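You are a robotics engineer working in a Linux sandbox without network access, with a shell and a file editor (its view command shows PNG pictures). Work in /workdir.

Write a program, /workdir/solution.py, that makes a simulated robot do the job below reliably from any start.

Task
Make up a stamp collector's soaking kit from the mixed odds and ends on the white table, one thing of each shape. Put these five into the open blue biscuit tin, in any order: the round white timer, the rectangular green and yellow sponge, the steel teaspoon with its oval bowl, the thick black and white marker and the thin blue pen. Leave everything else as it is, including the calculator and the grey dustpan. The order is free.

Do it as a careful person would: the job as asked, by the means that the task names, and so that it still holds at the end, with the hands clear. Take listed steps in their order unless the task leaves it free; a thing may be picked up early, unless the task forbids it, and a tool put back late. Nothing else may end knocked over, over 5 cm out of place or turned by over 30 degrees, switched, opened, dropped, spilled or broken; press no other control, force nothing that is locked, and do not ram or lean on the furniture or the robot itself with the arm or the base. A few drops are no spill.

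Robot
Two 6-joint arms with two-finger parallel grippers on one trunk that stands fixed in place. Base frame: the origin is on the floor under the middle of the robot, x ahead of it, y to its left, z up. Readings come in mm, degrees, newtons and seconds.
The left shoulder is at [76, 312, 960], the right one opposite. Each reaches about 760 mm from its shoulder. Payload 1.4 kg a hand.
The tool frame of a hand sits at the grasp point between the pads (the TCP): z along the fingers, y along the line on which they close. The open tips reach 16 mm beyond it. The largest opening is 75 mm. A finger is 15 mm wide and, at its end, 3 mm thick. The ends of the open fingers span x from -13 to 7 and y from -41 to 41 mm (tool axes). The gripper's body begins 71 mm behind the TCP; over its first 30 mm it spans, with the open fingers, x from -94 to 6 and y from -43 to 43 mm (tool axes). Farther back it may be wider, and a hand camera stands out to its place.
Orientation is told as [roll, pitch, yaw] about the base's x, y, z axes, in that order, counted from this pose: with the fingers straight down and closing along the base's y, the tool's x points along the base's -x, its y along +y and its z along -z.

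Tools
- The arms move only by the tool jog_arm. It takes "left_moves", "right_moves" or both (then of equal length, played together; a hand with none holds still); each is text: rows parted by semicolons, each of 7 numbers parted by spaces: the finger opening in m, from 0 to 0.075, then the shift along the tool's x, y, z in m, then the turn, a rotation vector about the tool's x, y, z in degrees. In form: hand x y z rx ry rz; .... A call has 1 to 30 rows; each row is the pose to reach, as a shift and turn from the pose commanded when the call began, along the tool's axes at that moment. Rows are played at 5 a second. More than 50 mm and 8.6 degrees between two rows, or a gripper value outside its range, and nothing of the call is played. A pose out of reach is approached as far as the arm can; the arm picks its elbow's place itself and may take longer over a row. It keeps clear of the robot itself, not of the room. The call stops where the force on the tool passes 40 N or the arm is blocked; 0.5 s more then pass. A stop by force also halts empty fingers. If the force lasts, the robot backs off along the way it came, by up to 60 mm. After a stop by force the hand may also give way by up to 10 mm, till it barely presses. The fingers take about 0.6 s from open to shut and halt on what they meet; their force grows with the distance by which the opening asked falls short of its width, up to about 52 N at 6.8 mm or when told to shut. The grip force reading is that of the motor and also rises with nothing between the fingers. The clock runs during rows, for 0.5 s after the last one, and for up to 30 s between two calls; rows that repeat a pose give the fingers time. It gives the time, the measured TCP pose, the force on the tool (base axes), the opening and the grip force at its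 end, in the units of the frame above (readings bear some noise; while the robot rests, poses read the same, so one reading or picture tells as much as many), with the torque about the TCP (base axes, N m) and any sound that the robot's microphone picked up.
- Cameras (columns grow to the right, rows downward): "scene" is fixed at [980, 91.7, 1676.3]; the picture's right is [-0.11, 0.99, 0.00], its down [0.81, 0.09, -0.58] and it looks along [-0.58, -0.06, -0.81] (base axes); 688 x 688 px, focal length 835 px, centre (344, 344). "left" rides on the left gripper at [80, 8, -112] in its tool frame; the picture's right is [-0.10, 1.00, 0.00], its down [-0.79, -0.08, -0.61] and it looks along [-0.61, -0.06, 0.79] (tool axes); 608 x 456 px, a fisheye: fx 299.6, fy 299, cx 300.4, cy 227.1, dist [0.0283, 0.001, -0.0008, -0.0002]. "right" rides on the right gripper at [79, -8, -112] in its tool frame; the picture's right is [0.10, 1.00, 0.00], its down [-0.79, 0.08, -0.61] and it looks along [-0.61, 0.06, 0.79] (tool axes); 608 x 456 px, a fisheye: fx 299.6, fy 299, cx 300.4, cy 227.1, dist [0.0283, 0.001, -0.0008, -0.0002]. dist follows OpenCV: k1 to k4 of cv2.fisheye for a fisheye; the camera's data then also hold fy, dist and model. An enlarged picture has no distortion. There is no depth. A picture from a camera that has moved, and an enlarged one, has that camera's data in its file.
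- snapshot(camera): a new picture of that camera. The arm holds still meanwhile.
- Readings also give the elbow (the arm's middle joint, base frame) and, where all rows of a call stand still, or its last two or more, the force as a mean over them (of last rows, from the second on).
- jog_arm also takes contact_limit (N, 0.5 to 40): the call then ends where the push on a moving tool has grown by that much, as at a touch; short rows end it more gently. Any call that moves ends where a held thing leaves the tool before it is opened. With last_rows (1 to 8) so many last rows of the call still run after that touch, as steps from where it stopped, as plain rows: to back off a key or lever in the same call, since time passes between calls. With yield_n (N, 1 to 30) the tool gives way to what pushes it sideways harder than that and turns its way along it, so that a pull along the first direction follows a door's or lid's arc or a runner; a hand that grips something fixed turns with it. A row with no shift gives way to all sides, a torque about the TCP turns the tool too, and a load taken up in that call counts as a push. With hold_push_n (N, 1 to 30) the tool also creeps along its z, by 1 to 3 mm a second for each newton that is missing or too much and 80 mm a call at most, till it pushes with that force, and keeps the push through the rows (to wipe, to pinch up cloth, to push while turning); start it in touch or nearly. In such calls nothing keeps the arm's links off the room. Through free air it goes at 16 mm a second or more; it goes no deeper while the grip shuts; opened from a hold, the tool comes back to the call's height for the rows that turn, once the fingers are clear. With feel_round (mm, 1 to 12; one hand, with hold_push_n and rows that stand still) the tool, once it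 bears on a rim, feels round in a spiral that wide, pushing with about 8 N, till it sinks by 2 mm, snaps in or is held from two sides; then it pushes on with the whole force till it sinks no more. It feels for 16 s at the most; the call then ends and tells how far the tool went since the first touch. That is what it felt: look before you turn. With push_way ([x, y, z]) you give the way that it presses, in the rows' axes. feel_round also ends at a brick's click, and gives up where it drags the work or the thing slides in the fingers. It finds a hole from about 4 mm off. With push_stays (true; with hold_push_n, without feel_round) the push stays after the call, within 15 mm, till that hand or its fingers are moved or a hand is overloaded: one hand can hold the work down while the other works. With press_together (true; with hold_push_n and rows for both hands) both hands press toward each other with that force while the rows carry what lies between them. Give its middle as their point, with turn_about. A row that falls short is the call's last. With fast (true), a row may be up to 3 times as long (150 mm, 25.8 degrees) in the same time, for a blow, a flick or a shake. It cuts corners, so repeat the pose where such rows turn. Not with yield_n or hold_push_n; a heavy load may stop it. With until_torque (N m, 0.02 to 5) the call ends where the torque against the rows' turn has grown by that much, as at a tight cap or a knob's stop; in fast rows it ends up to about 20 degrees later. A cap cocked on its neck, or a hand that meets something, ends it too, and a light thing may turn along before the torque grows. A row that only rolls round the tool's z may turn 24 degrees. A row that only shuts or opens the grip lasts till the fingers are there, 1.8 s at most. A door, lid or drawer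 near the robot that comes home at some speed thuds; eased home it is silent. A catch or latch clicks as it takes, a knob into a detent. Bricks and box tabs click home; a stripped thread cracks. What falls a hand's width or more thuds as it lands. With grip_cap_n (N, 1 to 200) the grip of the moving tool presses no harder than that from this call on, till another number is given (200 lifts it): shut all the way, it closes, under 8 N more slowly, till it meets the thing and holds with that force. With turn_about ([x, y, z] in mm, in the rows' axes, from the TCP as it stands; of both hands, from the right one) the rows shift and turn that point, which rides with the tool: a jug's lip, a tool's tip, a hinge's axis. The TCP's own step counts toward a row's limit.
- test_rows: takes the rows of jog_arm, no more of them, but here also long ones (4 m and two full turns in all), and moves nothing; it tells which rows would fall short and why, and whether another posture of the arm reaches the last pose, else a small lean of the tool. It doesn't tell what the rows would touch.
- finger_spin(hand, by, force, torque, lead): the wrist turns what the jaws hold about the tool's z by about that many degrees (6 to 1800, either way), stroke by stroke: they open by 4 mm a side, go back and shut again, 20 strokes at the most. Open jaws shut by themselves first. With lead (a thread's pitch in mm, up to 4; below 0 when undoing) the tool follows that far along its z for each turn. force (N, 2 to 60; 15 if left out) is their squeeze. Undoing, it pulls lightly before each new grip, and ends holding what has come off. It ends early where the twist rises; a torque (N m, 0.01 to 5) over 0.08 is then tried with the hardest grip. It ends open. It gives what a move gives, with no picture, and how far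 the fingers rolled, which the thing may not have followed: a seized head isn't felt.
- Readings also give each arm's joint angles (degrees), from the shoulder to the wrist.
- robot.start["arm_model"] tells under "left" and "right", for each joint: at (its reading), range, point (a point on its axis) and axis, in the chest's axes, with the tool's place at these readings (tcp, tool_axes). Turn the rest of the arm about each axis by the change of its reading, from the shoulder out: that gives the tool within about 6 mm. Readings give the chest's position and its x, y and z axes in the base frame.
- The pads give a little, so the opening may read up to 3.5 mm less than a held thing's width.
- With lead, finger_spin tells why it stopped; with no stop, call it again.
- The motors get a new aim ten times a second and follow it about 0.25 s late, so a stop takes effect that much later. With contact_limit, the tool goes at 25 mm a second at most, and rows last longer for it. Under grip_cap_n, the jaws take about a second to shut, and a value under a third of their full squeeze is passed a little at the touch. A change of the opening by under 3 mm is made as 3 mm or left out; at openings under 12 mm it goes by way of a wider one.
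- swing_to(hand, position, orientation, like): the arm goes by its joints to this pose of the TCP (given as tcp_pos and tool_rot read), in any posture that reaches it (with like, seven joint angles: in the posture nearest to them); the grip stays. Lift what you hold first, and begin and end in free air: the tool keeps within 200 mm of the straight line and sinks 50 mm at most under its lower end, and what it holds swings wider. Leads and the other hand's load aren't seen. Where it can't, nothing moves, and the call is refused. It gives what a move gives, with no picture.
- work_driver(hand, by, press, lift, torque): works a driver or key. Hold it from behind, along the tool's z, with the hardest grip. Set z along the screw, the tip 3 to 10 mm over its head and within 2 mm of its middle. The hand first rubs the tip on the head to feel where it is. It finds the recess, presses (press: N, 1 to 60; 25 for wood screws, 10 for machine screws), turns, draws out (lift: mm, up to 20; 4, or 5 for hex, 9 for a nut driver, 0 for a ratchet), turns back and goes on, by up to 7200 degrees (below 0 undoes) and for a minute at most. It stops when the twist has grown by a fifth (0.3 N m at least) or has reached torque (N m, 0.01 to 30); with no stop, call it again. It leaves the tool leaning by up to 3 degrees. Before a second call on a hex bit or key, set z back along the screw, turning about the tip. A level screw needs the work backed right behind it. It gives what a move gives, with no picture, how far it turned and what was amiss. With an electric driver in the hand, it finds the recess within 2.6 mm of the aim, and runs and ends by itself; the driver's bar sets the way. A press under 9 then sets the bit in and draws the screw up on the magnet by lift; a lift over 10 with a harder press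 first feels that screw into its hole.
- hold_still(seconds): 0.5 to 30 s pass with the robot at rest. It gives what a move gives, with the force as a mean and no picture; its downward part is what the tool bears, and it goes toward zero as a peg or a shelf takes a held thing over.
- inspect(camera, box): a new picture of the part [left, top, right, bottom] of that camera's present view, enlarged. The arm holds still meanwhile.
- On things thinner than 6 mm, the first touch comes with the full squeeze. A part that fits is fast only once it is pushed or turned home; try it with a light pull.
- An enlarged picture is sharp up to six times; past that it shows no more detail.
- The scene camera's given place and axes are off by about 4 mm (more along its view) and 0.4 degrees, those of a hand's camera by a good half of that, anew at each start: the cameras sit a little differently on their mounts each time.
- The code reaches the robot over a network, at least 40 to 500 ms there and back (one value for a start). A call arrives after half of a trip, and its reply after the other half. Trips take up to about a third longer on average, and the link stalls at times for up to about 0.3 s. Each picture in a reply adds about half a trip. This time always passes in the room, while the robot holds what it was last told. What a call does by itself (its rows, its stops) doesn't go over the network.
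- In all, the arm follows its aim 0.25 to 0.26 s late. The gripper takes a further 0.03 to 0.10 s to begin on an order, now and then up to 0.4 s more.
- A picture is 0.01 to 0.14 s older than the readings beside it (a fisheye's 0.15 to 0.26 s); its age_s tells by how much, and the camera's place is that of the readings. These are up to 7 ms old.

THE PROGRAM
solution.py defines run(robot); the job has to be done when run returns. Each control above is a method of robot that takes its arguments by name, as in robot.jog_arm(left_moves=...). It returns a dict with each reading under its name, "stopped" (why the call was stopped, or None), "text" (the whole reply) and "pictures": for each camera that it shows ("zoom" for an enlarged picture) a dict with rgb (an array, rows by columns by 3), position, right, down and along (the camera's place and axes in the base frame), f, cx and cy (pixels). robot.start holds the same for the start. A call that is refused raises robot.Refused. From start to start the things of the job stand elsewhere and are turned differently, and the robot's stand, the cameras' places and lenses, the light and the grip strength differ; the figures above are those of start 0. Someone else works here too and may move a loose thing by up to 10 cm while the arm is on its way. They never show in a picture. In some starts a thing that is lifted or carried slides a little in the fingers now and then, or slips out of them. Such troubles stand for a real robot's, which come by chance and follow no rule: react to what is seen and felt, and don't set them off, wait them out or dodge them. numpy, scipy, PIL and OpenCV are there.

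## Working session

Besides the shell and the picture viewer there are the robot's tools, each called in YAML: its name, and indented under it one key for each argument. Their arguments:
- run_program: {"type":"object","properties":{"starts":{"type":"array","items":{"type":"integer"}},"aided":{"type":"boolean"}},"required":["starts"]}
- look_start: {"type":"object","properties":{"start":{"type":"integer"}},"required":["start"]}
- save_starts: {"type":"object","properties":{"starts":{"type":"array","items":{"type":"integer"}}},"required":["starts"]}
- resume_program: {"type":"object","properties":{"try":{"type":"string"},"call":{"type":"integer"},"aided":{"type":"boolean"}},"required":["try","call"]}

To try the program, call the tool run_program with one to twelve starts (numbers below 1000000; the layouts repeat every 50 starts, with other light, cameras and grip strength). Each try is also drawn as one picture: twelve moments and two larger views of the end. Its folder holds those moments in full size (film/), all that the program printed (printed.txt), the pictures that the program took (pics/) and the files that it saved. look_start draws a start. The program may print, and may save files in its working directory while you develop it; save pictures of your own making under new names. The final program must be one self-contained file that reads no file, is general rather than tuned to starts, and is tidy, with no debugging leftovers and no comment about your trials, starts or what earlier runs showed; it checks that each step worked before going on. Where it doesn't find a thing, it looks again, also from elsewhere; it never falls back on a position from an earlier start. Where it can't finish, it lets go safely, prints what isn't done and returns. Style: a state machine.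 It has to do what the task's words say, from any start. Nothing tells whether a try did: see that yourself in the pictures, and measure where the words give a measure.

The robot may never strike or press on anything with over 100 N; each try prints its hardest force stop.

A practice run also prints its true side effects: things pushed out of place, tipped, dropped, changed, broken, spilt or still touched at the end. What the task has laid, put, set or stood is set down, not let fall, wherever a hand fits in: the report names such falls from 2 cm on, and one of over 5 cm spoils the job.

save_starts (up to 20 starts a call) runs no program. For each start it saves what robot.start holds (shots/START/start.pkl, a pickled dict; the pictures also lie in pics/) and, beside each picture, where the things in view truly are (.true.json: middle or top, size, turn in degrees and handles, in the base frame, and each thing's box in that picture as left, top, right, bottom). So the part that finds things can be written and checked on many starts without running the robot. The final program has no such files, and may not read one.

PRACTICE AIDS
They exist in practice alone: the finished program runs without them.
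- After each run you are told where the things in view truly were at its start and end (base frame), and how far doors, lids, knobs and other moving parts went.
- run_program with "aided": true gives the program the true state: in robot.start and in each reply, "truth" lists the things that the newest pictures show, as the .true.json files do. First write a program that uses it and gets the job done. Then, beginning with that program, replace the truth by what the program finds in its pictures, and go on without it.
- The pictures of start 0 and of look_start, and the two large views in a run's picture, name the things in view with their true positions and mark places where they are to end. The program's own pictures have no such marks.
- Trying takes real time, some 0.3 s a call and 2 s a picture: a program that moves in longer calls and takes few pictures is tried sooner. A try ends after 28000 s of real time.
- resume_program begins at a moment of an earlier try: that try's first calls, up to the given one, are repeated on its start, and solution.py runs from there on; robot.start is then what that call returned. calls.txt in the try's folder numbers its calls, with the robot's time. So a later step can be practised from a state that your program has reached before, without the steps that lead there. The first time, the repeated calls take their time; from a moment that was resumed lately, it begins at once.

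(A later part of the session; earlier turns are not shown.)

View /workdir/runs/007_start0/film.png

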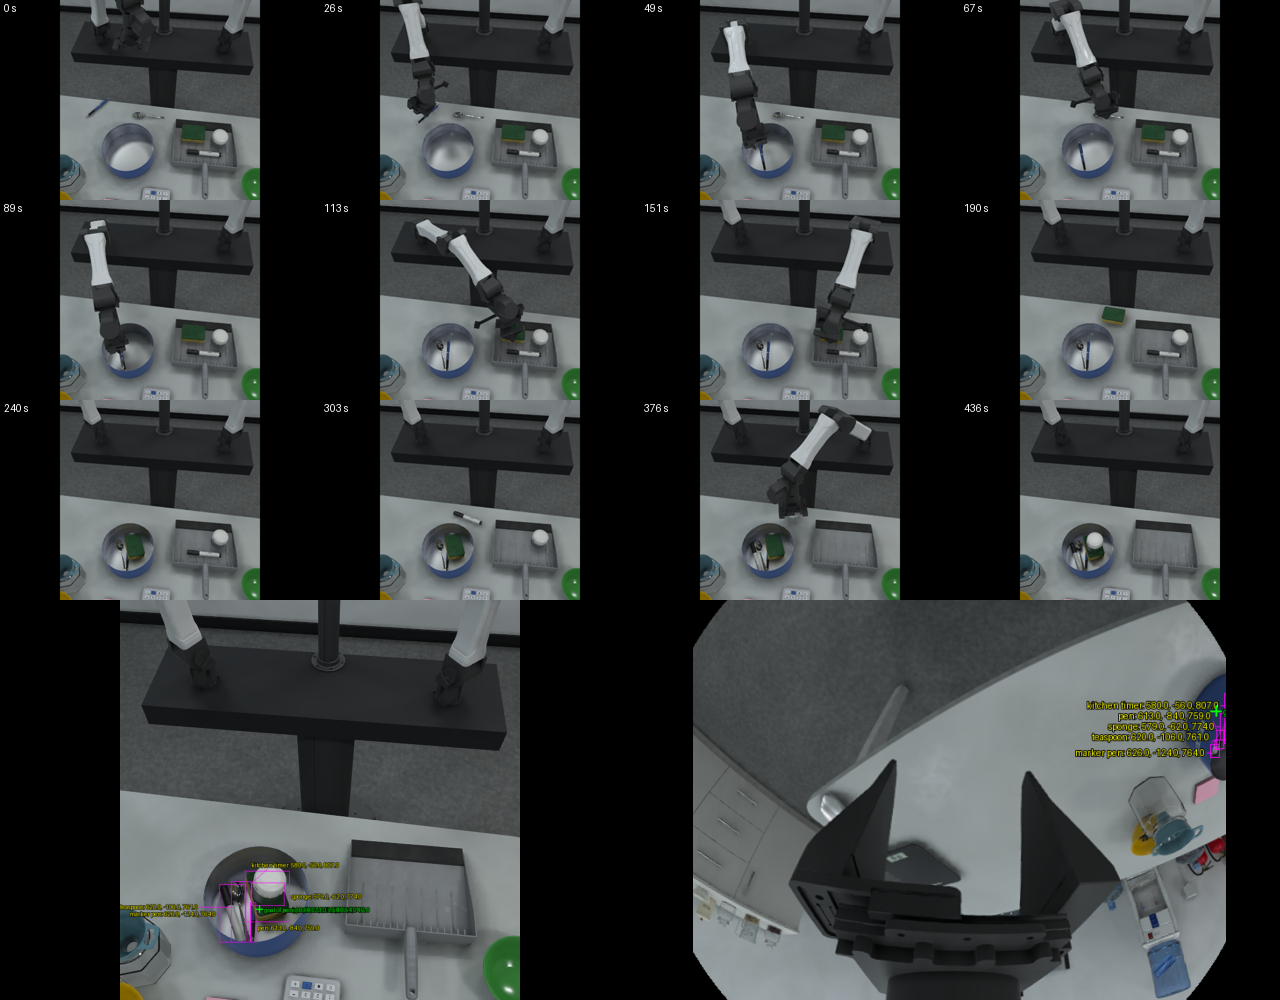

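```bash
cd /workdir && ls && wc -l src/*.py debug.py && cat src/a_geom.py src/b_shapes.py
```

```text
ba.pkl
ba.py
build.sh
cal2.py
crop.py
debug.py
dev0.py
errs.pkl
errs.py
fing.py
fing2.py
fing3.py
geo.py
geo2.py
handerr.py
lib.py
mont.py
pics
runs
shots
solution.py
src
start0
t1.py
t2.py
t3.py
tab.py
test_plan.py
test_scene.py
test_world.py
truecam.py
v1.py
v2.py
v3.py
v4.py
   86 src/a_geom.py
   62 src/b_shapes.py
  218 src/c_vision.py
   96 src/d_body.py
  216 src/e_world.py
  193 src/f_plan.py
  145 src/g_arm.py
  184 src/h_job.py
   85 debug.py
 1285 total
"""Puts the timer, sponge, teaspoon, marker and pen into the biscuit tin.

Lengths are in mm and angles in degrees, unless a name says otherwise. A pose is a 4 x 4 matrix.
"""
from collections import Counter, namedtuple
from copy import copy
from dataclasses import dataclass
from enum import Enum, auto

import cv2
import numpy as np
from scipy.spatial.transform import Rotation

TABLE = 750.0
UP = np.array([0.0, 0.0, 1.0])
FINGERS_DOWN = np.diag([-1.0, 1.0, -1.0])
WORK_AREA = np.array([[230.0, -570.0], [820.0, 440.0]])


# ---------------------------------------------------------------- geometry

def unit(v):
    return v / np.maximum(np.linalg.norm(v, axis=-1, keepdims=True), 1e-9)


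def pose(rotation, position):
    """One pose, or a stack of them."""
    out = np.zeros(np.broadcast_shapes(np.shape(rotation)[:-2], np.shape(position)[:-1]) + (4, 4))
    out[..., :3, :3], out[..., :3, 3], out[..., 3, 3] = rotation, position, 1.0
    return out


def turn(axes, angles):
    return Rotation.from_euler(axes, angles, degrees=True).as_matrix()


def flat_pose(x, y, z, yaw):
    return pose(turn("z", yaw), np.stack(np.broadcast_arrays(x, y, z), -1))


def inverse(p):
    back = np.swapaxes(p[..., :3, :3], -1, -2)
    return pose(back, -(back @ p[..., :3, 3:])[..., 0])


def yaw_of(p):
    return np.degrees(np.arctan2(p[..., 1, 0], p[..., 0, 0]))


def apply(p, points):
    return points @ np.swapaxes(p[..., :3, :3], -1, -2) + p[..., None, :3, 3]


def shifted(p, shift):
    return pose(p[..., :3, :3], p[..., :3, 3] + shift)


def nudged(p, twist):
    """The pose turned about its own origin (twist[:3]) and shifted (twist[3:]), in base axes."""
    rotation = Rotation.from_rotvec(twist[..., :3], degrees=True).as_matrix()
    return pose(rotation @ p[..., :3, :3], p[..., :3, 3] + twist[..., 3:])


def twist_between(a, b):
    return np.r_[Rotation.from_matrix(b[:3, :3] @ a[:3, :3].T).as_rotvec(degrees=True), b[:3, 3] - a[:3, 3]]


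def grid(*axes):
    return np.stack(np.meshgrid(*axes, indexing="ij"), -1).reshape(-1, len(axes)).astype(float)


def wire(corners, spacing):
    """Points along a chain of corners."""
    run = np.r_[0, np.cumsum(np.linalg.norm(np.diff(corners, axis=0), axis=1))]
    along = np.linspace(0, run[-1], int(run[-1] / spacing) + 2)
    return np.stack([np.interp(along, run, column) for column in np.transpose(corners)], 1)


def wrapped(angle, period=360.0):
    return (angle + period / 2) % period - period / 2


def ramp(value, low, high):
    return np.clip((value - low) / (high - low), 0.0, 1.0)


# ---------------------------------------------------------------- what the things look like

Part = namedtuple("Part", "points cue weight")


def lathe(*rings, stretch=1.0, at=0.0):
    """Rings (radius, height) about z."""
    a = np.linspace(0, 2 * np.pi, 60, endpoint=False)
    return np.vstack([np.c_[at + stretch * r * np.cos(a), r * np.sin(a), np.full_like(a, z)] for r, z in rings])


def rod(height, *rings):
    """Rings (place along x, radius) about a level axis."""
    a = np.linspace(0, 2 * np.pi, 20, endpoint=False)
    return np.vstack([np.c_[np.full_like(a, x), r * np.cos(a), height + r * np.sin(a)] for x, r in rings])


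def slab(length, width, corner, bottom, top):
    rings = lathe((corner, bottom), (corner, top))
    return rings + np.sign(rings + 1e-9) * [length / 2 - corner, width / 2 - corner, 0]


def mirrored(*corners):
    return np.array([(x, side * y, z) for x, y, z in corners for side in (-1.0, 1.0)])


@dataclass(frozen=True, eq=False)
class Shape:
    """Convex coloured parts about the middle of the footprint, x along the length."""
    name: str
    parts: tuple
    size: tuple
    period: float  # the turn about z after which it looks the same; 0 for round things
    sure: float    # the least match that counts as having seen it


TIN = Shape("biscuit tin", (
    Part(lathe((96.9, 83.7)), "mouth", 1.0),
    Part(lathe((97.4, 0.8), (97, 82.7)), "blue", 1.0)), (196, 196, 85), 0, 0.45)
TIMER = Shape("timer", (
    Part(lathe((31, 35.2), (31, 46), (30.6, 52), (28.5, 56), (20, 61)), "light", 1.0),
    Part(lathe((30.7, 0), (30.7, 33)), "grey", 0.25)), (62, 62, 61), 0, 0.66)
SPONGE = Shape("sponge", (
    Part(slab(93.5, 63, 7, 24.6, 30.5), "green", 1.0),
    Part(slab(93.5, 63.5, 7, 1, 24), "yellow", 0.3)), (92, 62, 31), 180, 0.5)
MARKER = Shape("marker", (
    Part(rod(8.5, (19, 8.8), (64, 8.8), (67.3, 7.5)), "dark", 1.0),
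    Part(rod(8.5, (-59, 8), (19, 8)), "light", 0.7),
    Part(rod(8.5, (-67.2, 7.6), (-59, 8.2)), "dark", 0.5)), (135, 18, 18), 360, 0.55)
PEN = Shape("pen", (
    Part(rod(5, (-61.8, 3.5), (-58, 4.8), (19.4, 4.8)), "blue", 1.0),
    Part(rod(5, (19.4, 4.5), (52.7, 4.5)), "dark", 0.7)), (142, 10, 10), 360, 0.55)
SPOON = Shape("teaspoon", (
    Part(lathe((14.1, 10.5), (7, 2), stretch=1.62, at=46), "steel", 1.0),
    Part(mirrored((-70, 1.5, 2), (-67, 3.9, 2), (-58, 4.3, 3.3), (21, 1.6, 11.5)), "steel", 1.0)), (140, 29, 14), 360, 0.55)
PAN = Shape("dustpan", (
    Part(mirrored((-152.6, 121.5, 1), (10, 120, 45), (61.3, 122, 45), (60.3, 122, 0)), "tray", 1.0),
    Part(mirrored((64, 10.7, 36), (64, 10.7, 50), (182, 10.7, 44), (182, 10.7, 57)), "tray", 0.3)), (380, 245, 64), 360, 0.4)
FUNNEL = Shape("jar with funnel", (
    Part(lathe((43, 141), (38, 112)), "teal", 1.0),), (124, 124, 145), 0, 0.25)
```

```bash
cd /workdir && cat src/c_vision.py src/d_body.py
```

```text
# ---------------------------------------------------------------- seeing

SHADED_CUES = ("light", "grey", "mouth", "finger")  # parts that may be lighter or darker than what is behind them


class View:
    """A picture, the pose of its camera, and maps of how well each pixel suits each colour cue."""

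    def __init__(self, picture):
        self.picture = picture
        u, _, vt = np.linalg.svd(np.c_[picture["right"], picture["down"], picture["along"]])
        self.camera = pose(u @ vt, picture["position"])
        rgb = cv2.GaussianBlur(picture["rgb"].astype(np.float32), (0, 0), 0.7)
        level = rgb.sum(2)
        self.open = cv2.erode((cv2.blur(level, (5, 5)) > 24).astype(np.float32), np.ones((5, 5)))
        self.rgb = rgb / np.median(rgb[level > np.percentile(level, 65)], axis=0)
        self.cues = self.colour_cues()

    @property
    def eye(self):
        return self.camera[:3, 3]

    def seen_from(self, camera):
        """The same picture for another camera pose, with a mask of its own."""
        other = copy(self)
        other.camera, other.open = camera, self.open.copy()
        return other

    def colour_cues(self):
        """For each cue, the maps that tell the inside of a part from what lies around it."""
        red, green, blue = cv2.split(np.log((self.rgb + 0.06) / 1.06))
        light = (red + green + blue) / 3
        plain = ramp(np.maximum(abs(blue - green), abs(red - green)), 0.4, 0.2)
        window = int(np.clip(55 / self.pixel_size(np.r_[self.eye[:2], TABLE]) / 2.4, 7, 60)) * 2 + 1
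        around = cv2.medianBlur((255 * ramp(light, -2.0, 0.5)).astype(np.uint8), window) * np.float32(2.5 / 255) - 2.0
        odd = cv2.morphologyEx(abs(light - around), cv2.MORPH_CLOSE, np.ones((window // 10 * 2 + 1,) * 2))
        blueness = ramp(np.minimum(blue - green, (blue - red) / 2), 0.1, 0.36)
        table = ramp(light, -0.65, -0.45) * plain
        steel, tray = ramp(odd, 0.06, 0.26), 2 * ramp(light, -0.1, -0.7)
        inside = {
            "blue": blueness,
            "green": ramp(green - np.maximum(red, blue), 0.05, 0.3),
            "yellow": ramp(np.minimum(red, green) - blue, 0.15, 0.55),
            "teal": ramp(np.minimum(green, blue) - red, 0.15, 0.45) * ramp(blue - green, 0.35, 0.22),
            "dark": ramp(light, -0.75, -1.25) * plain,
            "tray": tray * plain * ramp(light, -2.4, -2.0),
            "steel": steel * plain,
            "light": ramp(light, -0.6, -0.3) * plain,
            "grey": ramp(light, -0.25, -0.5) * plain,
            "mouth": 1 - blueness,
            "finger": ramp(light, -0.7, -1.2),
            "table": ramp(light, -0.42, -0.3) * plain * ramp(odd, 0.2, 0.1),
        }
        outside = {**inside, "steel": np.maximum(steel, 1 - table), "tray": tray, **dict.fromkeys(SHADED_CUES, red)}
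        return {cue: (inside[cue], outside[cue]) for cue in inside}

    def pixel_size(self, point):
        return np.linalg.norm(point - self.eye) / self.picture["f"]

    def project(self, points):
        p = self.picture
        q = (points - self.eye) @ self.camera[:3, :3]
        if p.get("model") == "fisheye":
            radius = np.hypot(q[..., 0], q[..., 1]) + 1e-9
            angle = np.minimum(np.arctan2(radius, q[..., 2]), 1.6)
            scale = angle * (1 + sum(k * angle ** (2 * i + 2) for i, k in enumerate(p["dist"]))) / radius
        else:
            scale = 1 / np.maximum(q[..., 2], 1e-3)
        return np.stack([p["cx"] - 0.5 + p["f"] * scale * q[..., 0],
                         p["cy"] - 0.5 + p.get("fy", p["f"]) * scale * q[..., 1]], -1).astype(np.float32)

    def cover(self, points, margin):
        """The pixels that a convex body takes up."""
        hull = cv2.convexHull(np.clip(self.project(points), -5000, 5000).astype(np.int32))
        mask = cv2.fillConvexPoly(np.zeros_like(self.open), hull, 1.0)
        return cv2.polylines(mask, [hull], True, 1.0, 2 * margin)

    def block(self, points, margin=3):
        self.open *= 1 - self.cover(points, margin)

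    @staticmethod
    def read(image, pixels):
        return cv2.remap(image, pixels, None, cv2.INTER_LINEAR)


Outline = namedtuple("Outline", "part points normals")
Sighting = namedtuple("Sighting", "pose rows gaps match shown")


def edge_strength(cue, own, other, inner, outer):
    """How much the step from the inner to the outer samples of a cue's two maps looks like a part's border."""
    if cue in SHADED_CUES:
        step = abs(other[inner] - other[outer])
        return own[inner] * step / (step + 0.08)
    return np.clip(own[inner] - other[outer], 0, 1)


def outlines(shape, at, eye, spacing):
    """Points on the visible border of each part, with outward normals square to the line of sight."""
    clouds = [apply(at, part.points) for part in shape.parts]
    ahead = unit(np.vstack(clouds).mean(0) - eye)
    across = unit(np.cross(ahead, [0.31, 0.83, 0.47]))
    axes = np.c_[across, np.cross(ahead, across), ahead]
    depth = np.linalg.norm(clouds[0].mean(0) - eye)

    def flatten(points):
        q = (points - eye) @ axes
        return (depth * q[:, :2] / np.maximum(q[:, 2:], 1.0)).astype(np.float32)

    order = np.argsort([np.linalg.norm(cloud.mean(0) - eye) for cloud in clouds])
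    found, nearer = [], []
    for i in order:
        flat = flatten(clouds[i])
        loop = cv2.convexHull(flat, returnPoints=False).ravel()
        corners = clouds[i][np.r_[loop, loop[0]]]
        run = np.r_[0, np.cumsum(np.linalg.norm(np.diff(flat[np.r_[loop, loop[0]]], axis=0), axis=1))]
        count = int(np.clip(run[-1] / spacing, 8, 300 / spacing))
        along = (np.arange(count) + 0.5) * run[-1] / count
        points = np.stack([np.interp(along, run, corners[:, k]) for k in range(3)], 1)
        side = np.searchsorted(run, along) - 1
        normals = unit(np.cross(corners[side + 1] - corners[side], points - eye))
        normals *= np.sign(np.sum(normals * (points - clouds[i].mean(0))))
        keep = np.ones(count, bool)
        for hull in nearer:
            keep &= [cv2.pointPolygonTest(hull, tuple(p), True) < 0 for p in flatten(points - 1.5 * normals).tolist()]
        nearer.append(flat[loop])
        if keep.sum() >= 3:
            found.append(Outline(shape.parts[i], points[keep], normals[keep]))
    return found


def candidates(view, shape, area, base, yaws, count):
    """The level poses on a surface at height base whose outline suits the picture best."""
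    cell = max(2.0, shape.size[1] / 45)
    pad = int(1.3 * shape.size[0] / 2 / cell + shape.size[2] / cell) + 6
    height = base + shape.parts[0].points[:, 2].mean()
    tiles = np.ceil((area[1] - area[0]) / np.clip(4000 * cell / shape.size[2], 130, 400)).astype(int)
    extent = (area[1] - area[0]) / tiles
    nx, ny = np.ceil(extent / cell).astype(int)
    found = []
    for corner in area[0] + grid(range(tiles[0]), range(tiles[1])) * extent:
        middle = corner + extent / 2
        spots = corner + cell * grid(range(-pad, nx + pad), range(-pad, ny + pad))
        pixels = view.project(np.c_[spots, np.full(len(spots), height)]).reshape(nx + 2 * pad, ny + 2 * pad, 2)
        seen = view.read(view.open, pixels) > 0.99
        if not seen.any():
            continue
        maps = {part.cue: [np.where(seen, view.read(image, pixels), np.nan) for image in view.cues[part.cue]]
                for part in shape.parts}

        def windows(points):
            spot = view.eye[:2] + (points[:, :2] - view.eye[:2]) * (view.eye[2] - height) / (view.eye[2] - points[:, 2:])
            cells = np.clip(np.round((spot - middle) / cell).astype(int) + pad, 0, 2 * pad)
            return [np.s_[i:i + nx, j:j + ny] for i, j in cells]

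        best, best_yaw = np.zeros((nx, ny), np.float32), np.zeros((nx, ny))
        for yaw in yaws:
            score, weights = np.zeros((nx, ny), np.float32), 0.0
            for part, points, normals in outlines(shape, flat_pose(*middle, base, yaw), view.eye, 9.0):
                inset = min(2.5 * cell, 0.35 * np.ptp(part.points[:, 1]))
                total = np.zeros((nx, ny), np.float32)
                for i, o in zip(windows(points - inset * normals), windows(points + 2.2 * cell * normals)):
                    total += np.fmax(edge_strength(part.cue, *maps[part.cue], i, o), 0)
                score += part.weight * np.sqrt(total / len(points))
                weights += part.weight
            score /= weights
            best_yaw[score > best] = yaw
            best = np.maximum(best, score)
        peaks = np.argwhere((best == cv2.dilate(best, np.ones((11, 11)))) & (best > 0.35))
        found += [(best[i, j], flat_pose(*(corner + cell * np.array([i, j])), base, best_yaw[i, j])) for i, j in peaks]
    return [p for _, p in sorted(found, key=lambda item: -item[0])[:count]]


def edges(view, outline, reach):
    """For each outline point: how far outward the border lies, how clear it is, and whether it is in view."""
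    part, points, normals = outline
    step = max(0.5 * view.pixel_size(points.mean(0)), 0.35)
    half = int(np.ceil(reach / step)) + 5
    offsets = step * np.arange(-half, half + 1)
    pixels = view.project(points[:, None] + offsets[:, None] * normals[:, None])
    own, other, rgb, seen = (view.read(image, pixels) for image in (*view.cues[part.cue], view.rgb, view.open))
    strength = edge_strength(part.cue, own, other, np.s_[:, :-6], np.s_[:, 6:])
    strength *= np.minimum(seen[:, :-6], seen[:, 6:]) > 0.99
    slope = np.linalg.norm(rgb[:, 4:-2] - rgb[:, 2:-4], axis=2)
    offsets = offsets[3:-3]
    peak = np.argmax(strength * np.exp(-0.3 * (offsets / reach) ** 2), 1)
    slope *= abs(offsets - offsets[peak, None]) < 4.5 * step
    crest = np.maximum(slope - 0.7 * slope.max(1, keepdims=True), 0) + 1e-12
    return (crest @ offsets / crest.sum(1), strength[np.arange(len(points)), peak],
            seen[:, half - 3:half + 4].min(1) > 0.99)


def fit(view, shape, guess, spread):
    """Moves a pose until the shape's outline lies on the picture's edges; spread is the prior of its twist."""
    at = guess
    pixel = view.pixel_size(guess[:3, 3])
    noise = max(0.6 * pixel, 0.5)
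    for reach in (16.0, 12.0)[:int(shape.size[1] // 90)] + (9.0, 7.0, 5.0, 4.0, 3.0, 2.5, 2.5):
        rows, gaps, match, weights, shown = [], [], 0.0, 1e-9, []
        for outline in outlines(shape, at, view.eye, 3.0):
            part, points, normals = outline
            gap, strength, seen = edges(view, outline, max(min(reach, 0.6 * np.ptp(part.points[:, 1])), 1.5 * pixel))
            trust = ramp(strength, 0.2, 0.55) * seen
            root = np.sqrt(part.weight * trust / (1 + (gap / max(reach / 2.5, noise)) ** 2))
            rows.append(root[:, None] * np.c_[np.radians(np.cross(points - at[:3, 3], normals)), normals])
            gaps.append(root * gap)
            match += part.weight * np.sqrt(np.sum(trust * ramp(abs(gap), 2 * noise + 1, noise + 0.5)) * seen.mean() / len(gap))
            weights += part.weight * seen.mean()
            shown += list(seen)
        if not rows:
            return Sighting(at, np.zeros((0, 6)), np.zeros(0), 0.0, 0.0)
        rows, gaps = np.vstack(rows) / (2.5 * noise), np.concatenate(gaps) / (2.5 * noise)
        prior = np.diag(1 / np.square(spread))
        move = np.linalg.solve(rows.T @ rows + prior, rows.T @ gaps + prior @ twist_between(at, guess))
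        at = nudged(at, move)
    return Sighting(at, rows, gaps - rows @ move, (match / weights) ** 2, float(np.mean(shown)))


# ---------------------------------------------------------------- the hand's form, in tool axes

# Cuts through a finger from its tip to its root: z, the x of its slanted edge, its thickness.
FINGER = np.array([(15.6, -5.3, 2.9), (4, -16.2, 4.9), (-12, -26.8, 7.9), (-25, -35.2, 13.5),
                   (-35, -41.3, 17.6), (-45, -62, 21.9), (-55, -96, 25), (-68, -96, 25)])
FINGER_BACK = 6.1
FULL_OPENING = 75.0
PAD = np.array([0.0, 0.0, 8.0])
WRIST = np.array([[-44.0, 0.0, -166.5]])
MOTOR = grid((-72, -16), (-30, 30), (-190, -84))


def finger_edge(gap, side, slanted, outer):
    """One of the four long edges of a finger, from its tip to its root."""
    z, edge, thickness = FINGER.T
    return np.c_[np.where(slanted, edge, FINGER_BACK), side * (gap / 2 + outer * thickness), z]


def finger_edges(gap, side):
    return np.array([finger_edge(gap, side, slanted, outer) for slanted in (0, 1) for outer in (0, 1)])


def fingertips(gap):
    return np.vstack([finger_edges(gap, side)[:, 0] for side in (-1, 1)])


def hand_bodies(gap):
    """The convex parts of a hand that its own camera sees."""
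    pieces = [finger_edges(gap, side)[:, i:i + 2].reshape(-1, 3) for side in (-1, 1) for i in range(len(FINGER) - 1)]
    cuts = np.linspace(-1, 1, 6) * max(gap / 2 + 25, 45)
    return pieces + [grid((-96, 7), cuts[i:i + 2], (-84, -63)) for i in range(5)] + [MOTOR]


def hand_points(gap):
    """Points on the edges by which a hand could touch something."""
    fingers = [wire(edge, 6.0) for side in (-1, 1) for edge in finger_edges(gap, side)]
    rims = [wire(np.array([(-94, -43, z), (7, -43, z), (7, 43, z), (-94, 43, z), (-94, -43, z)]), 9.0) for z in (-62, -84)]
    stalk = grid(range(-16, 75, 9), (-14, 14), (-113,))
    camera = grid((70, 80, 90, 101), (-23, 0, 23), (-135, -120, -104))
    return np.vstack(fingers + rims + [stalk, camera, MOTOR, lathe((70, 0))[::4] + WRIST])


def finger_offset(view, gap):
    """How far the fingers lie from where a view in tool axes expects them."""
    points, normals = [], []
    for side in (-1, 1):
        corners = np.vstack([finger_edge(gap, side, 0, 1)[6::-1], finger_edge(gap, side, 0, 0)[:1],
                             finger_edge(gap, side, 1, 0)[:5]])
        steps = np.repeat(np.diff(corners, axis=0), 4, axis=0)
        points.append(np.repeat(corners[:-1], 4, axis=0) + steps * (np.arange(len(steps))[:, None] % 4 + 0.5) / 4)
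        normals.append(side * unit(np.cross(points[-1] - view.eye, steps)))
    points, normals, offset = np.vstack(points), np.vstack(normals), np.zeros(3)
    for reach in (7.0, 6.0, 4.0, 3.0, 2.0, 1.5):
        gaps, strength, seen = edges(view, Outline(Part(None, "finger", 1.0), points + offset, normals), reach)
        weights = ramp(strength, 0.3, 0.6) * seen / (1 + (3 * gaps / reach) ** 2)
        offset += np.linalg.solve(normals.T * weights @ normals + 0.06 * np.eye(3), normals.T * weights @ gaps - 0.06 * offset)
    return offset


# ---------------------------------------------------------------- the arms' reach

SHOULDERS = {"left": np.array([60.0, 300.0, 960.0]), "right": np.array([60.0, -300.0, 960.0])}
SHOULDER_OFFSET, UPPER_ARM, FOREARM, WRIST_LINK = 20.0, 264.0, 252.0, 73.7


def bearing(side, point):
    return np.degrees(np.arctan2(point[..., 1] - SHOULDERS[side][1], point[..., 0] - SHOULDERS[side][0]))


def posture(side, tool):
    """The wrist's bearing, distance and height from the shoulder, then the hand's tilt, side lean and roll."""
    wrist = apply(tool, WRIST)[..., 0, :]
    azimuth, offset = bearing(side, wrist), wrist - SHOULDERS[side]
    angles = Rotation.from_matrix(turn("z", -azimuth) @ tool[..., :3, :3] @ FINGERS_DOWN).as_euler("YXZ", degrees=True)
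    place = np.stack([azimuth, np.hypot(offset[..., 0], offset[..., 1]), offset[..., 2]], -1)
    return np.concatenate([place, angles * [-1, 1, 1]], -1)


def tool_in(side, postures):
    azimuth, distance, height = np.moveaxis(postures[..., :3], -1, 0)
    around = turn("z", azimuth)
    rotation = around @ turn("YXZ", postures[..., 3:] * [-1, 1, 1]) @ FINGERS_DOWN
    wrist = SHOULDERS[side] + distance[..., None] * around[..., 0] + height[..., None] * UP
    return pose(rotation, wrist - rotation @ WRIST[0])


def slack(side, tool):
    """Roughly how many mm a pose lies inside the arm's reach and joint ranges."""
    _, distance, height, tilt, lean, roll = np.moveaxis(posture(side, tool), -1, 0)
    out = distance - SHOULDER_OFFSET - WRIST_LINK * np.sin(np.radians(tilt))
    up = height + WRIST_LINK * np.cos(np.radians(tilt))
    span = np.hypot(out, up)
    bend = np.arccos(np.clip((FOREARM ** 2 + span ** 2 - UPPER_ARM ** 2) / (2 * FOREARM * span), -1, 1))
    wrist_angle = 76 + np.degrees(np.arctan2(up, out) - bend) - tilt
    return np.min([UPPER_ARM + FOREARM - 4 - span, out - 150,
                   3 * (87 - wrist_angle), 3 * (80 - abs(lean)), 3 * (116 - abs(roll))], axis=0)
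```

```bash
cd /workdir && cat src/e_world.py
```

```text
# ---------------------------------------------------------------- keeping track of the table

KIT = (PEN, SPOON, SPONGE, MARKER, TIMER)
SHAPES = (TIN, SPONGE, TIMER, MARKER, PEN, PAN, FUNNEL, SPOON)  # the surest landmarks first
TIN_RADIUS, TIN_FLOOR, PAN_FLOOR = 95.0, 4.0, 3.5
MAP_CELL = 4.0

# Standard deviations of twists (three angles, three shifts).
ERROR_AT_START = {"left": (3.5, 3.5, 3, 5, 5, 5), "right": (3.5, 3.5, 3, 5, 5, 5), "scene": (0.4, 0.4, 0.4, 5, 5, 7)}
ERROR_PER_MOVE = np.array([0.5, 0.5, 0.5, 2.0, 2.0, 2.0])
SIGHTING_NOISE = np.array([0.4, 0.4, 0.4, 0.6, 0.6, 0.8])
NEWLY_FOUND = np.array([1.0, 1.0, 30, 40, 40, 1.2])
SEARCH_SPREAD = np.array([1.5, 1.5, 20, 20, 20, 1.5])
JUST_LAID = np.array([3.0, 3.0, 8, 8, 8, 2.5])


def body(shape, at):
    return apply(at, np.vstack([part.points for part in shape.parts]))


def spin_range(shape, middle=0.0, reach=180.0):
    """The turns about z at which a shape is looked for."""
    if not shape.period:
        return [middle]
    reach = min(reach, shape.period / 2)
    return middle + np.arange(-np.floor(reach / 6), np.floor(reach / 6) + 1) * 6


class World:
    """A Kalman filter over the things' poses and the errors of the arms' readings and of the scene camera.

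    An arm's error is a twist of its hand, in axes that turn with the arm.
    """

    def __init__(self):
        self.at = {}
        self.error = {camera: np.zeros(6) for camera in ERROR_AT_START}
        self.slot = {key: slice(6 * i, 6 * i + 6) for i, key in enumerate((*SHAPES, *self.error))}
        self.covariance = np.zeros((6 * len(self.slot),) * 2)
        for camera, spread in ERROR_AT_START.items():
            self.loosen(camera, spread)
        self.map_size = np.ceil((WORK_AREA[1] - WORK_AREA[0]) / MAP_CELL).astype(int)
        self.bare = np.zeros(self.map_size, bool)

    def loosen(self, key, spread):
        self.covariance[self.slot[key], self.slot[key]] += np.diag(np.square(spread))

    def put(self, shape, at, spread):
        self.at[shape] = at
        self.covariance[self.slot[shape], :] = self.covariance[:, self.slot[shape]] = 0.0
        self.loosen(shape, spread)

    def in_tin(self, point):
        return TIN in self.at and np.linalg.norm(point[:2] - self.at[TIN][:2, 3]) < TIN_RADIUS

    def packed(self, shape):
        return shape in KIT and shape in self.at and self.in_tin(self.at[shape][:3, 3])

    def floor(self, point):
        """The height of what a thing of the kit would lie on at a point."""
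        if self.in_tin(point):
            return TABLE + TIN_FLOOR
        if PAN in self.at:
            x, y, _ = apply(inverse(self.at[PAN]), point[None])[0]
            if -153 < x < 62 and abs(y) < 122:
                return TABLE + PAN_FLOOR * ramp(x, -153, -125)
        return TABLE

    # -- readings and true poses

    @staticmethod
    def error_axes(camera, told):
        if camera == "scene":
            return np.eye(6)
        return np.kron(np.eye(2), turn("z", bearing(camera, apply(told, WRIST)[..., 0, :])))

    def corrected(self, camera, told):
        """The true pose of a hand or of the scene camera."""
        return nudged(told, self.error_axes(camera, told) @ self.error[camera])

    def as_read(self, side, tool):
        """The reading at which a hand truly has a pose."""
        told = tool
        for _ in range(2):
            told = nudged(tool, -self.error_axes(side, told) @ self.error[side])
        return told

    def slack(self, side, tool):
        return slack(side, self.as_read(side, tool))

    # -- the filter

    def sensitivity(self, shot, shape):
        """How the state moves the pose at which a thing appears in a shot."""
        carried = np.eye(6)
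        carried[3:, :3] = np.radians(np.cross(np.eye(3), self.at[shape][:3, 3] - shot.told[:3, 3]).T)
        rows = np.zeros((6, len(self.covariance)))
        rows[:, self.slot[shape]] = np.eye(6)
        rows[:, self.slot[shot.camera]] = -carried @ self.error_axes(shot.camera, shot.told)
        return rows

    def absorb(self, shot, shape, sighting, gate=np.inf):
        """Updates the state by a sighting, unless it is too unlikely."""
        q, rows = np.linalg.qr(sighting.rows)
        surprise = q.T @ sighting.gaps - rows @ twist_between(sighting.pose, self.at[shape])
        model = rows @ self.sensitivity(shot, shape)
        expected = model @ self.covariance @ model.T + rows * SIGHTING_NOISE ** 2 @ rows.T + np.eye(len(rows))
        if surprise @ np.linalg.solve(expected, surprise) > gate:
            return False
        gain = np.linalg.solve(expected, model @ self.covariance).T
        step = gain @ surprise
        self.covariance -= gain @ expected @ gain.T
        for key in self.at:
            self.at[key] = nudged(self.at[key], step[self.slot[key]])
        for key in self.error:
            self.error[key] += step[self.slot[key]]
        return True

    def relocate(self, shot, shape, sighting):
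        """Starts afresh with a thing that is new or has been moved; what is in the tin goes with the tin."""
        position = sighting.pose[:3, 3]
        if shape is TIN and TIN in self.at:
            shift = (position - self.at[TIN][:3, 3]) * [1, 1, 0]
            for thing in [thing for thing in KIT if self.packed(thing)]:
                self.put(thing, shifted(self.at[thing], shift), JUST_LAID)
        height = self.floor(position) if shape in KIT else TABLE
        self.put(shape, flat_pose(*position[:2], height, yaw_of(sighting.pose)), NEWLY_FOUND)
        self.absorb(shot, shape, sighting)

    # -- finding things in a shot

    def view_of(self, shot):
        return shot.view.seen_from(self.corrected(shot.camera, shot.told) @ shot.mount)

    def guesses(self, shot, view, shape):
        """Likely apparent poses of a known thing, each with the spread that is left about it."""
        at, model = self.at[shape], self.sensitivity(shot, shape)
        doubt = model @ self.covariance @ model.T + np.diag(SIGHTING_NOISE ** 2)
        ray = at[:3, 3] - view.eye
        level = np.c_[np.zeros((3, 2)), [0, 0, 1], np.eye(3, 2) * [[1], [1], [0]], np.r_[-ray[:2] / ray[2], 0]]
        level = level if shape.period else level[:2]
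        expected = level @ doubt @ level.T
        gain = np.linalg.solve(expected + 2 * np.eye(len(level)), level @ doubt).T
        spread = 2 * np.sqrt(np.diag(doubt))
        yield at, spread
        reach = 3 * np.sqrt(np.diag(expected)[:2, None].T) + 8
        for found in candidates(view, shape, at[:2, 3] + [[-1], [1]] * reach, at[2, 3],
                                spin_range(shape, yaw_of(at), 1.5 * spread[2]), 2):
            offset = np.r_[found[:2, 3] - at[:2, 3], wrapped(yaw_of(found) - yaw_of(at))]
            yield nudged(at, gain @ offset[:len(level)]), spread

    def track(self, shot, shape):
        """Looks for a thing where it should be. Tells whether it is there, or None if that is out of view."""
        view, at = self.view_of(shot), self.at[shape]
        distance = np.linalg.norm(at[:3, 3] - view.eye)
        if self.packed(shape):
            view.open *= view.cover(apply(self.at[TIN], TIN.parts[0].points), 1)
        for other in (TIN, TIMER, SPONGE):
            if other in self.at and other is not shape and not (other is TIN and self.packed(shape)):
                if np.linalg.norm(self.at[other][:3, 3] - view.eye) < distance and not (shape is TIN and self.packed(other)):
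                    view.block(body(other, self.at[other]), 2)
        border = np.vstack([outline.points for outline in outlines(shape, at, view.eye, 6.0)])
        if view.read(view.open, view.project(border)[None]).mean() < 0.35 or view.pixel_size(at[:3, 3]) > 2.2:
            return None
        sightings = [fit(view, shape, guess, spread) for guess, spread in self.guesses(shot, view, shape)]
        best = max(sightings, key=lambda s: s.match * min(s.shown, 0.7))
        return best.match > 0.8 * shape.sure and best.shown > 0.3 and self.absorb(shot, shape, best, gate=35.0)

    def search(self, shot, shape, area):
        """Looks for a thing all over an area, and tells whether it was found."""
        view = self.view_of(shot)
        for other, at in self.at.items():
            if other is not shape and (other is not PAN or shape is SPOON) and not (shape is TIN and other in KIT):
                for part in other.parts:
                    view.block(apply(at, part.points), 1)
        sightings = []
        for guess in candidates(view, shape, area, TABLE, spin_range(shape), 5):
            rise = self.floor(guess[:3, 3]) - TABLE if shape in KIT else 0.0
            sighting = fit(view, shape, shifted(guess, rise * UP), SEARCH_SPREAD)
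            sighting = fit(view, shape, sighting.pose, SEARCH_SPREAD)
            if sighting.match > shape.sure and sighting.shown > 0.5 and view.pixel_size(guess[:3, 3]) < 2.0:
                sightings.append(sighting)
        if sightings:
            self.relocate(shot, shape, max(sightings, key=lambda s: s.match * min(s.shown, 0.7)))
        return bool(sightings)

    def observe(self, shot, wanted=()):
        """Updates the known things by a shot and looks further for the wanted ones. Gives those it has seen."""
        seen = {shape for shape in SHAPES if shape in self.at and self.track(shot, shape)}
        for shape in SHAPES:
            if shape in wanted and shape not in seen:
                area = self.at[shape][:2, 3] + [[-130], [130]] if shape in self.at else WORK_AREA
                if self.search(shot, shape, area):
                    seen.add(shape)
        if len(seen) >= 2 and TIN in self.at:
            self.note_bare_table(self.view_of(shot))
        return seen

    def note_bare_table(self, view):
        spots = WORK_AREA[0] + MAP_CELL * grid(*map(range, self.map_size))
        points = np.c_[spots, np.full(len(spots), TABLE)].reshape(*self.map_size, 3)
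        near = np.linalg.norm(points - view.eye, axis=2) < min(2.0 * view.picture["f"], 2.5 * (view.eye[2] - TABLE))
        light = near & (view.read(view.cues["table"][0] * view.open, view.project(points)) > 0.7)
        _, patches = cv2.connectedComponents(cv2.erode(light.astype(np.uint8), np.ones((3, 3))))
        beside_tin = np.linalg.norm(points[..., :2] - self.at[TIN][:2, 3], axis=2) < TIN_RADIUS + 50
        table = np.isin(patches, patches[beside_tin & (patches > 0)])
        self.bare |= cv2.dilate(table.astype(np.uint8), np.ones((3, 3))) > 0


# A picture with the told pose of what carries its camera, and the camera's pose on that.
Shot = namedtuple("Shot", "camera view told mount")


def scene_shot(picture):
    view = View(picture)
    return Shot("scene", view, view.camera, np.eye(4))
```

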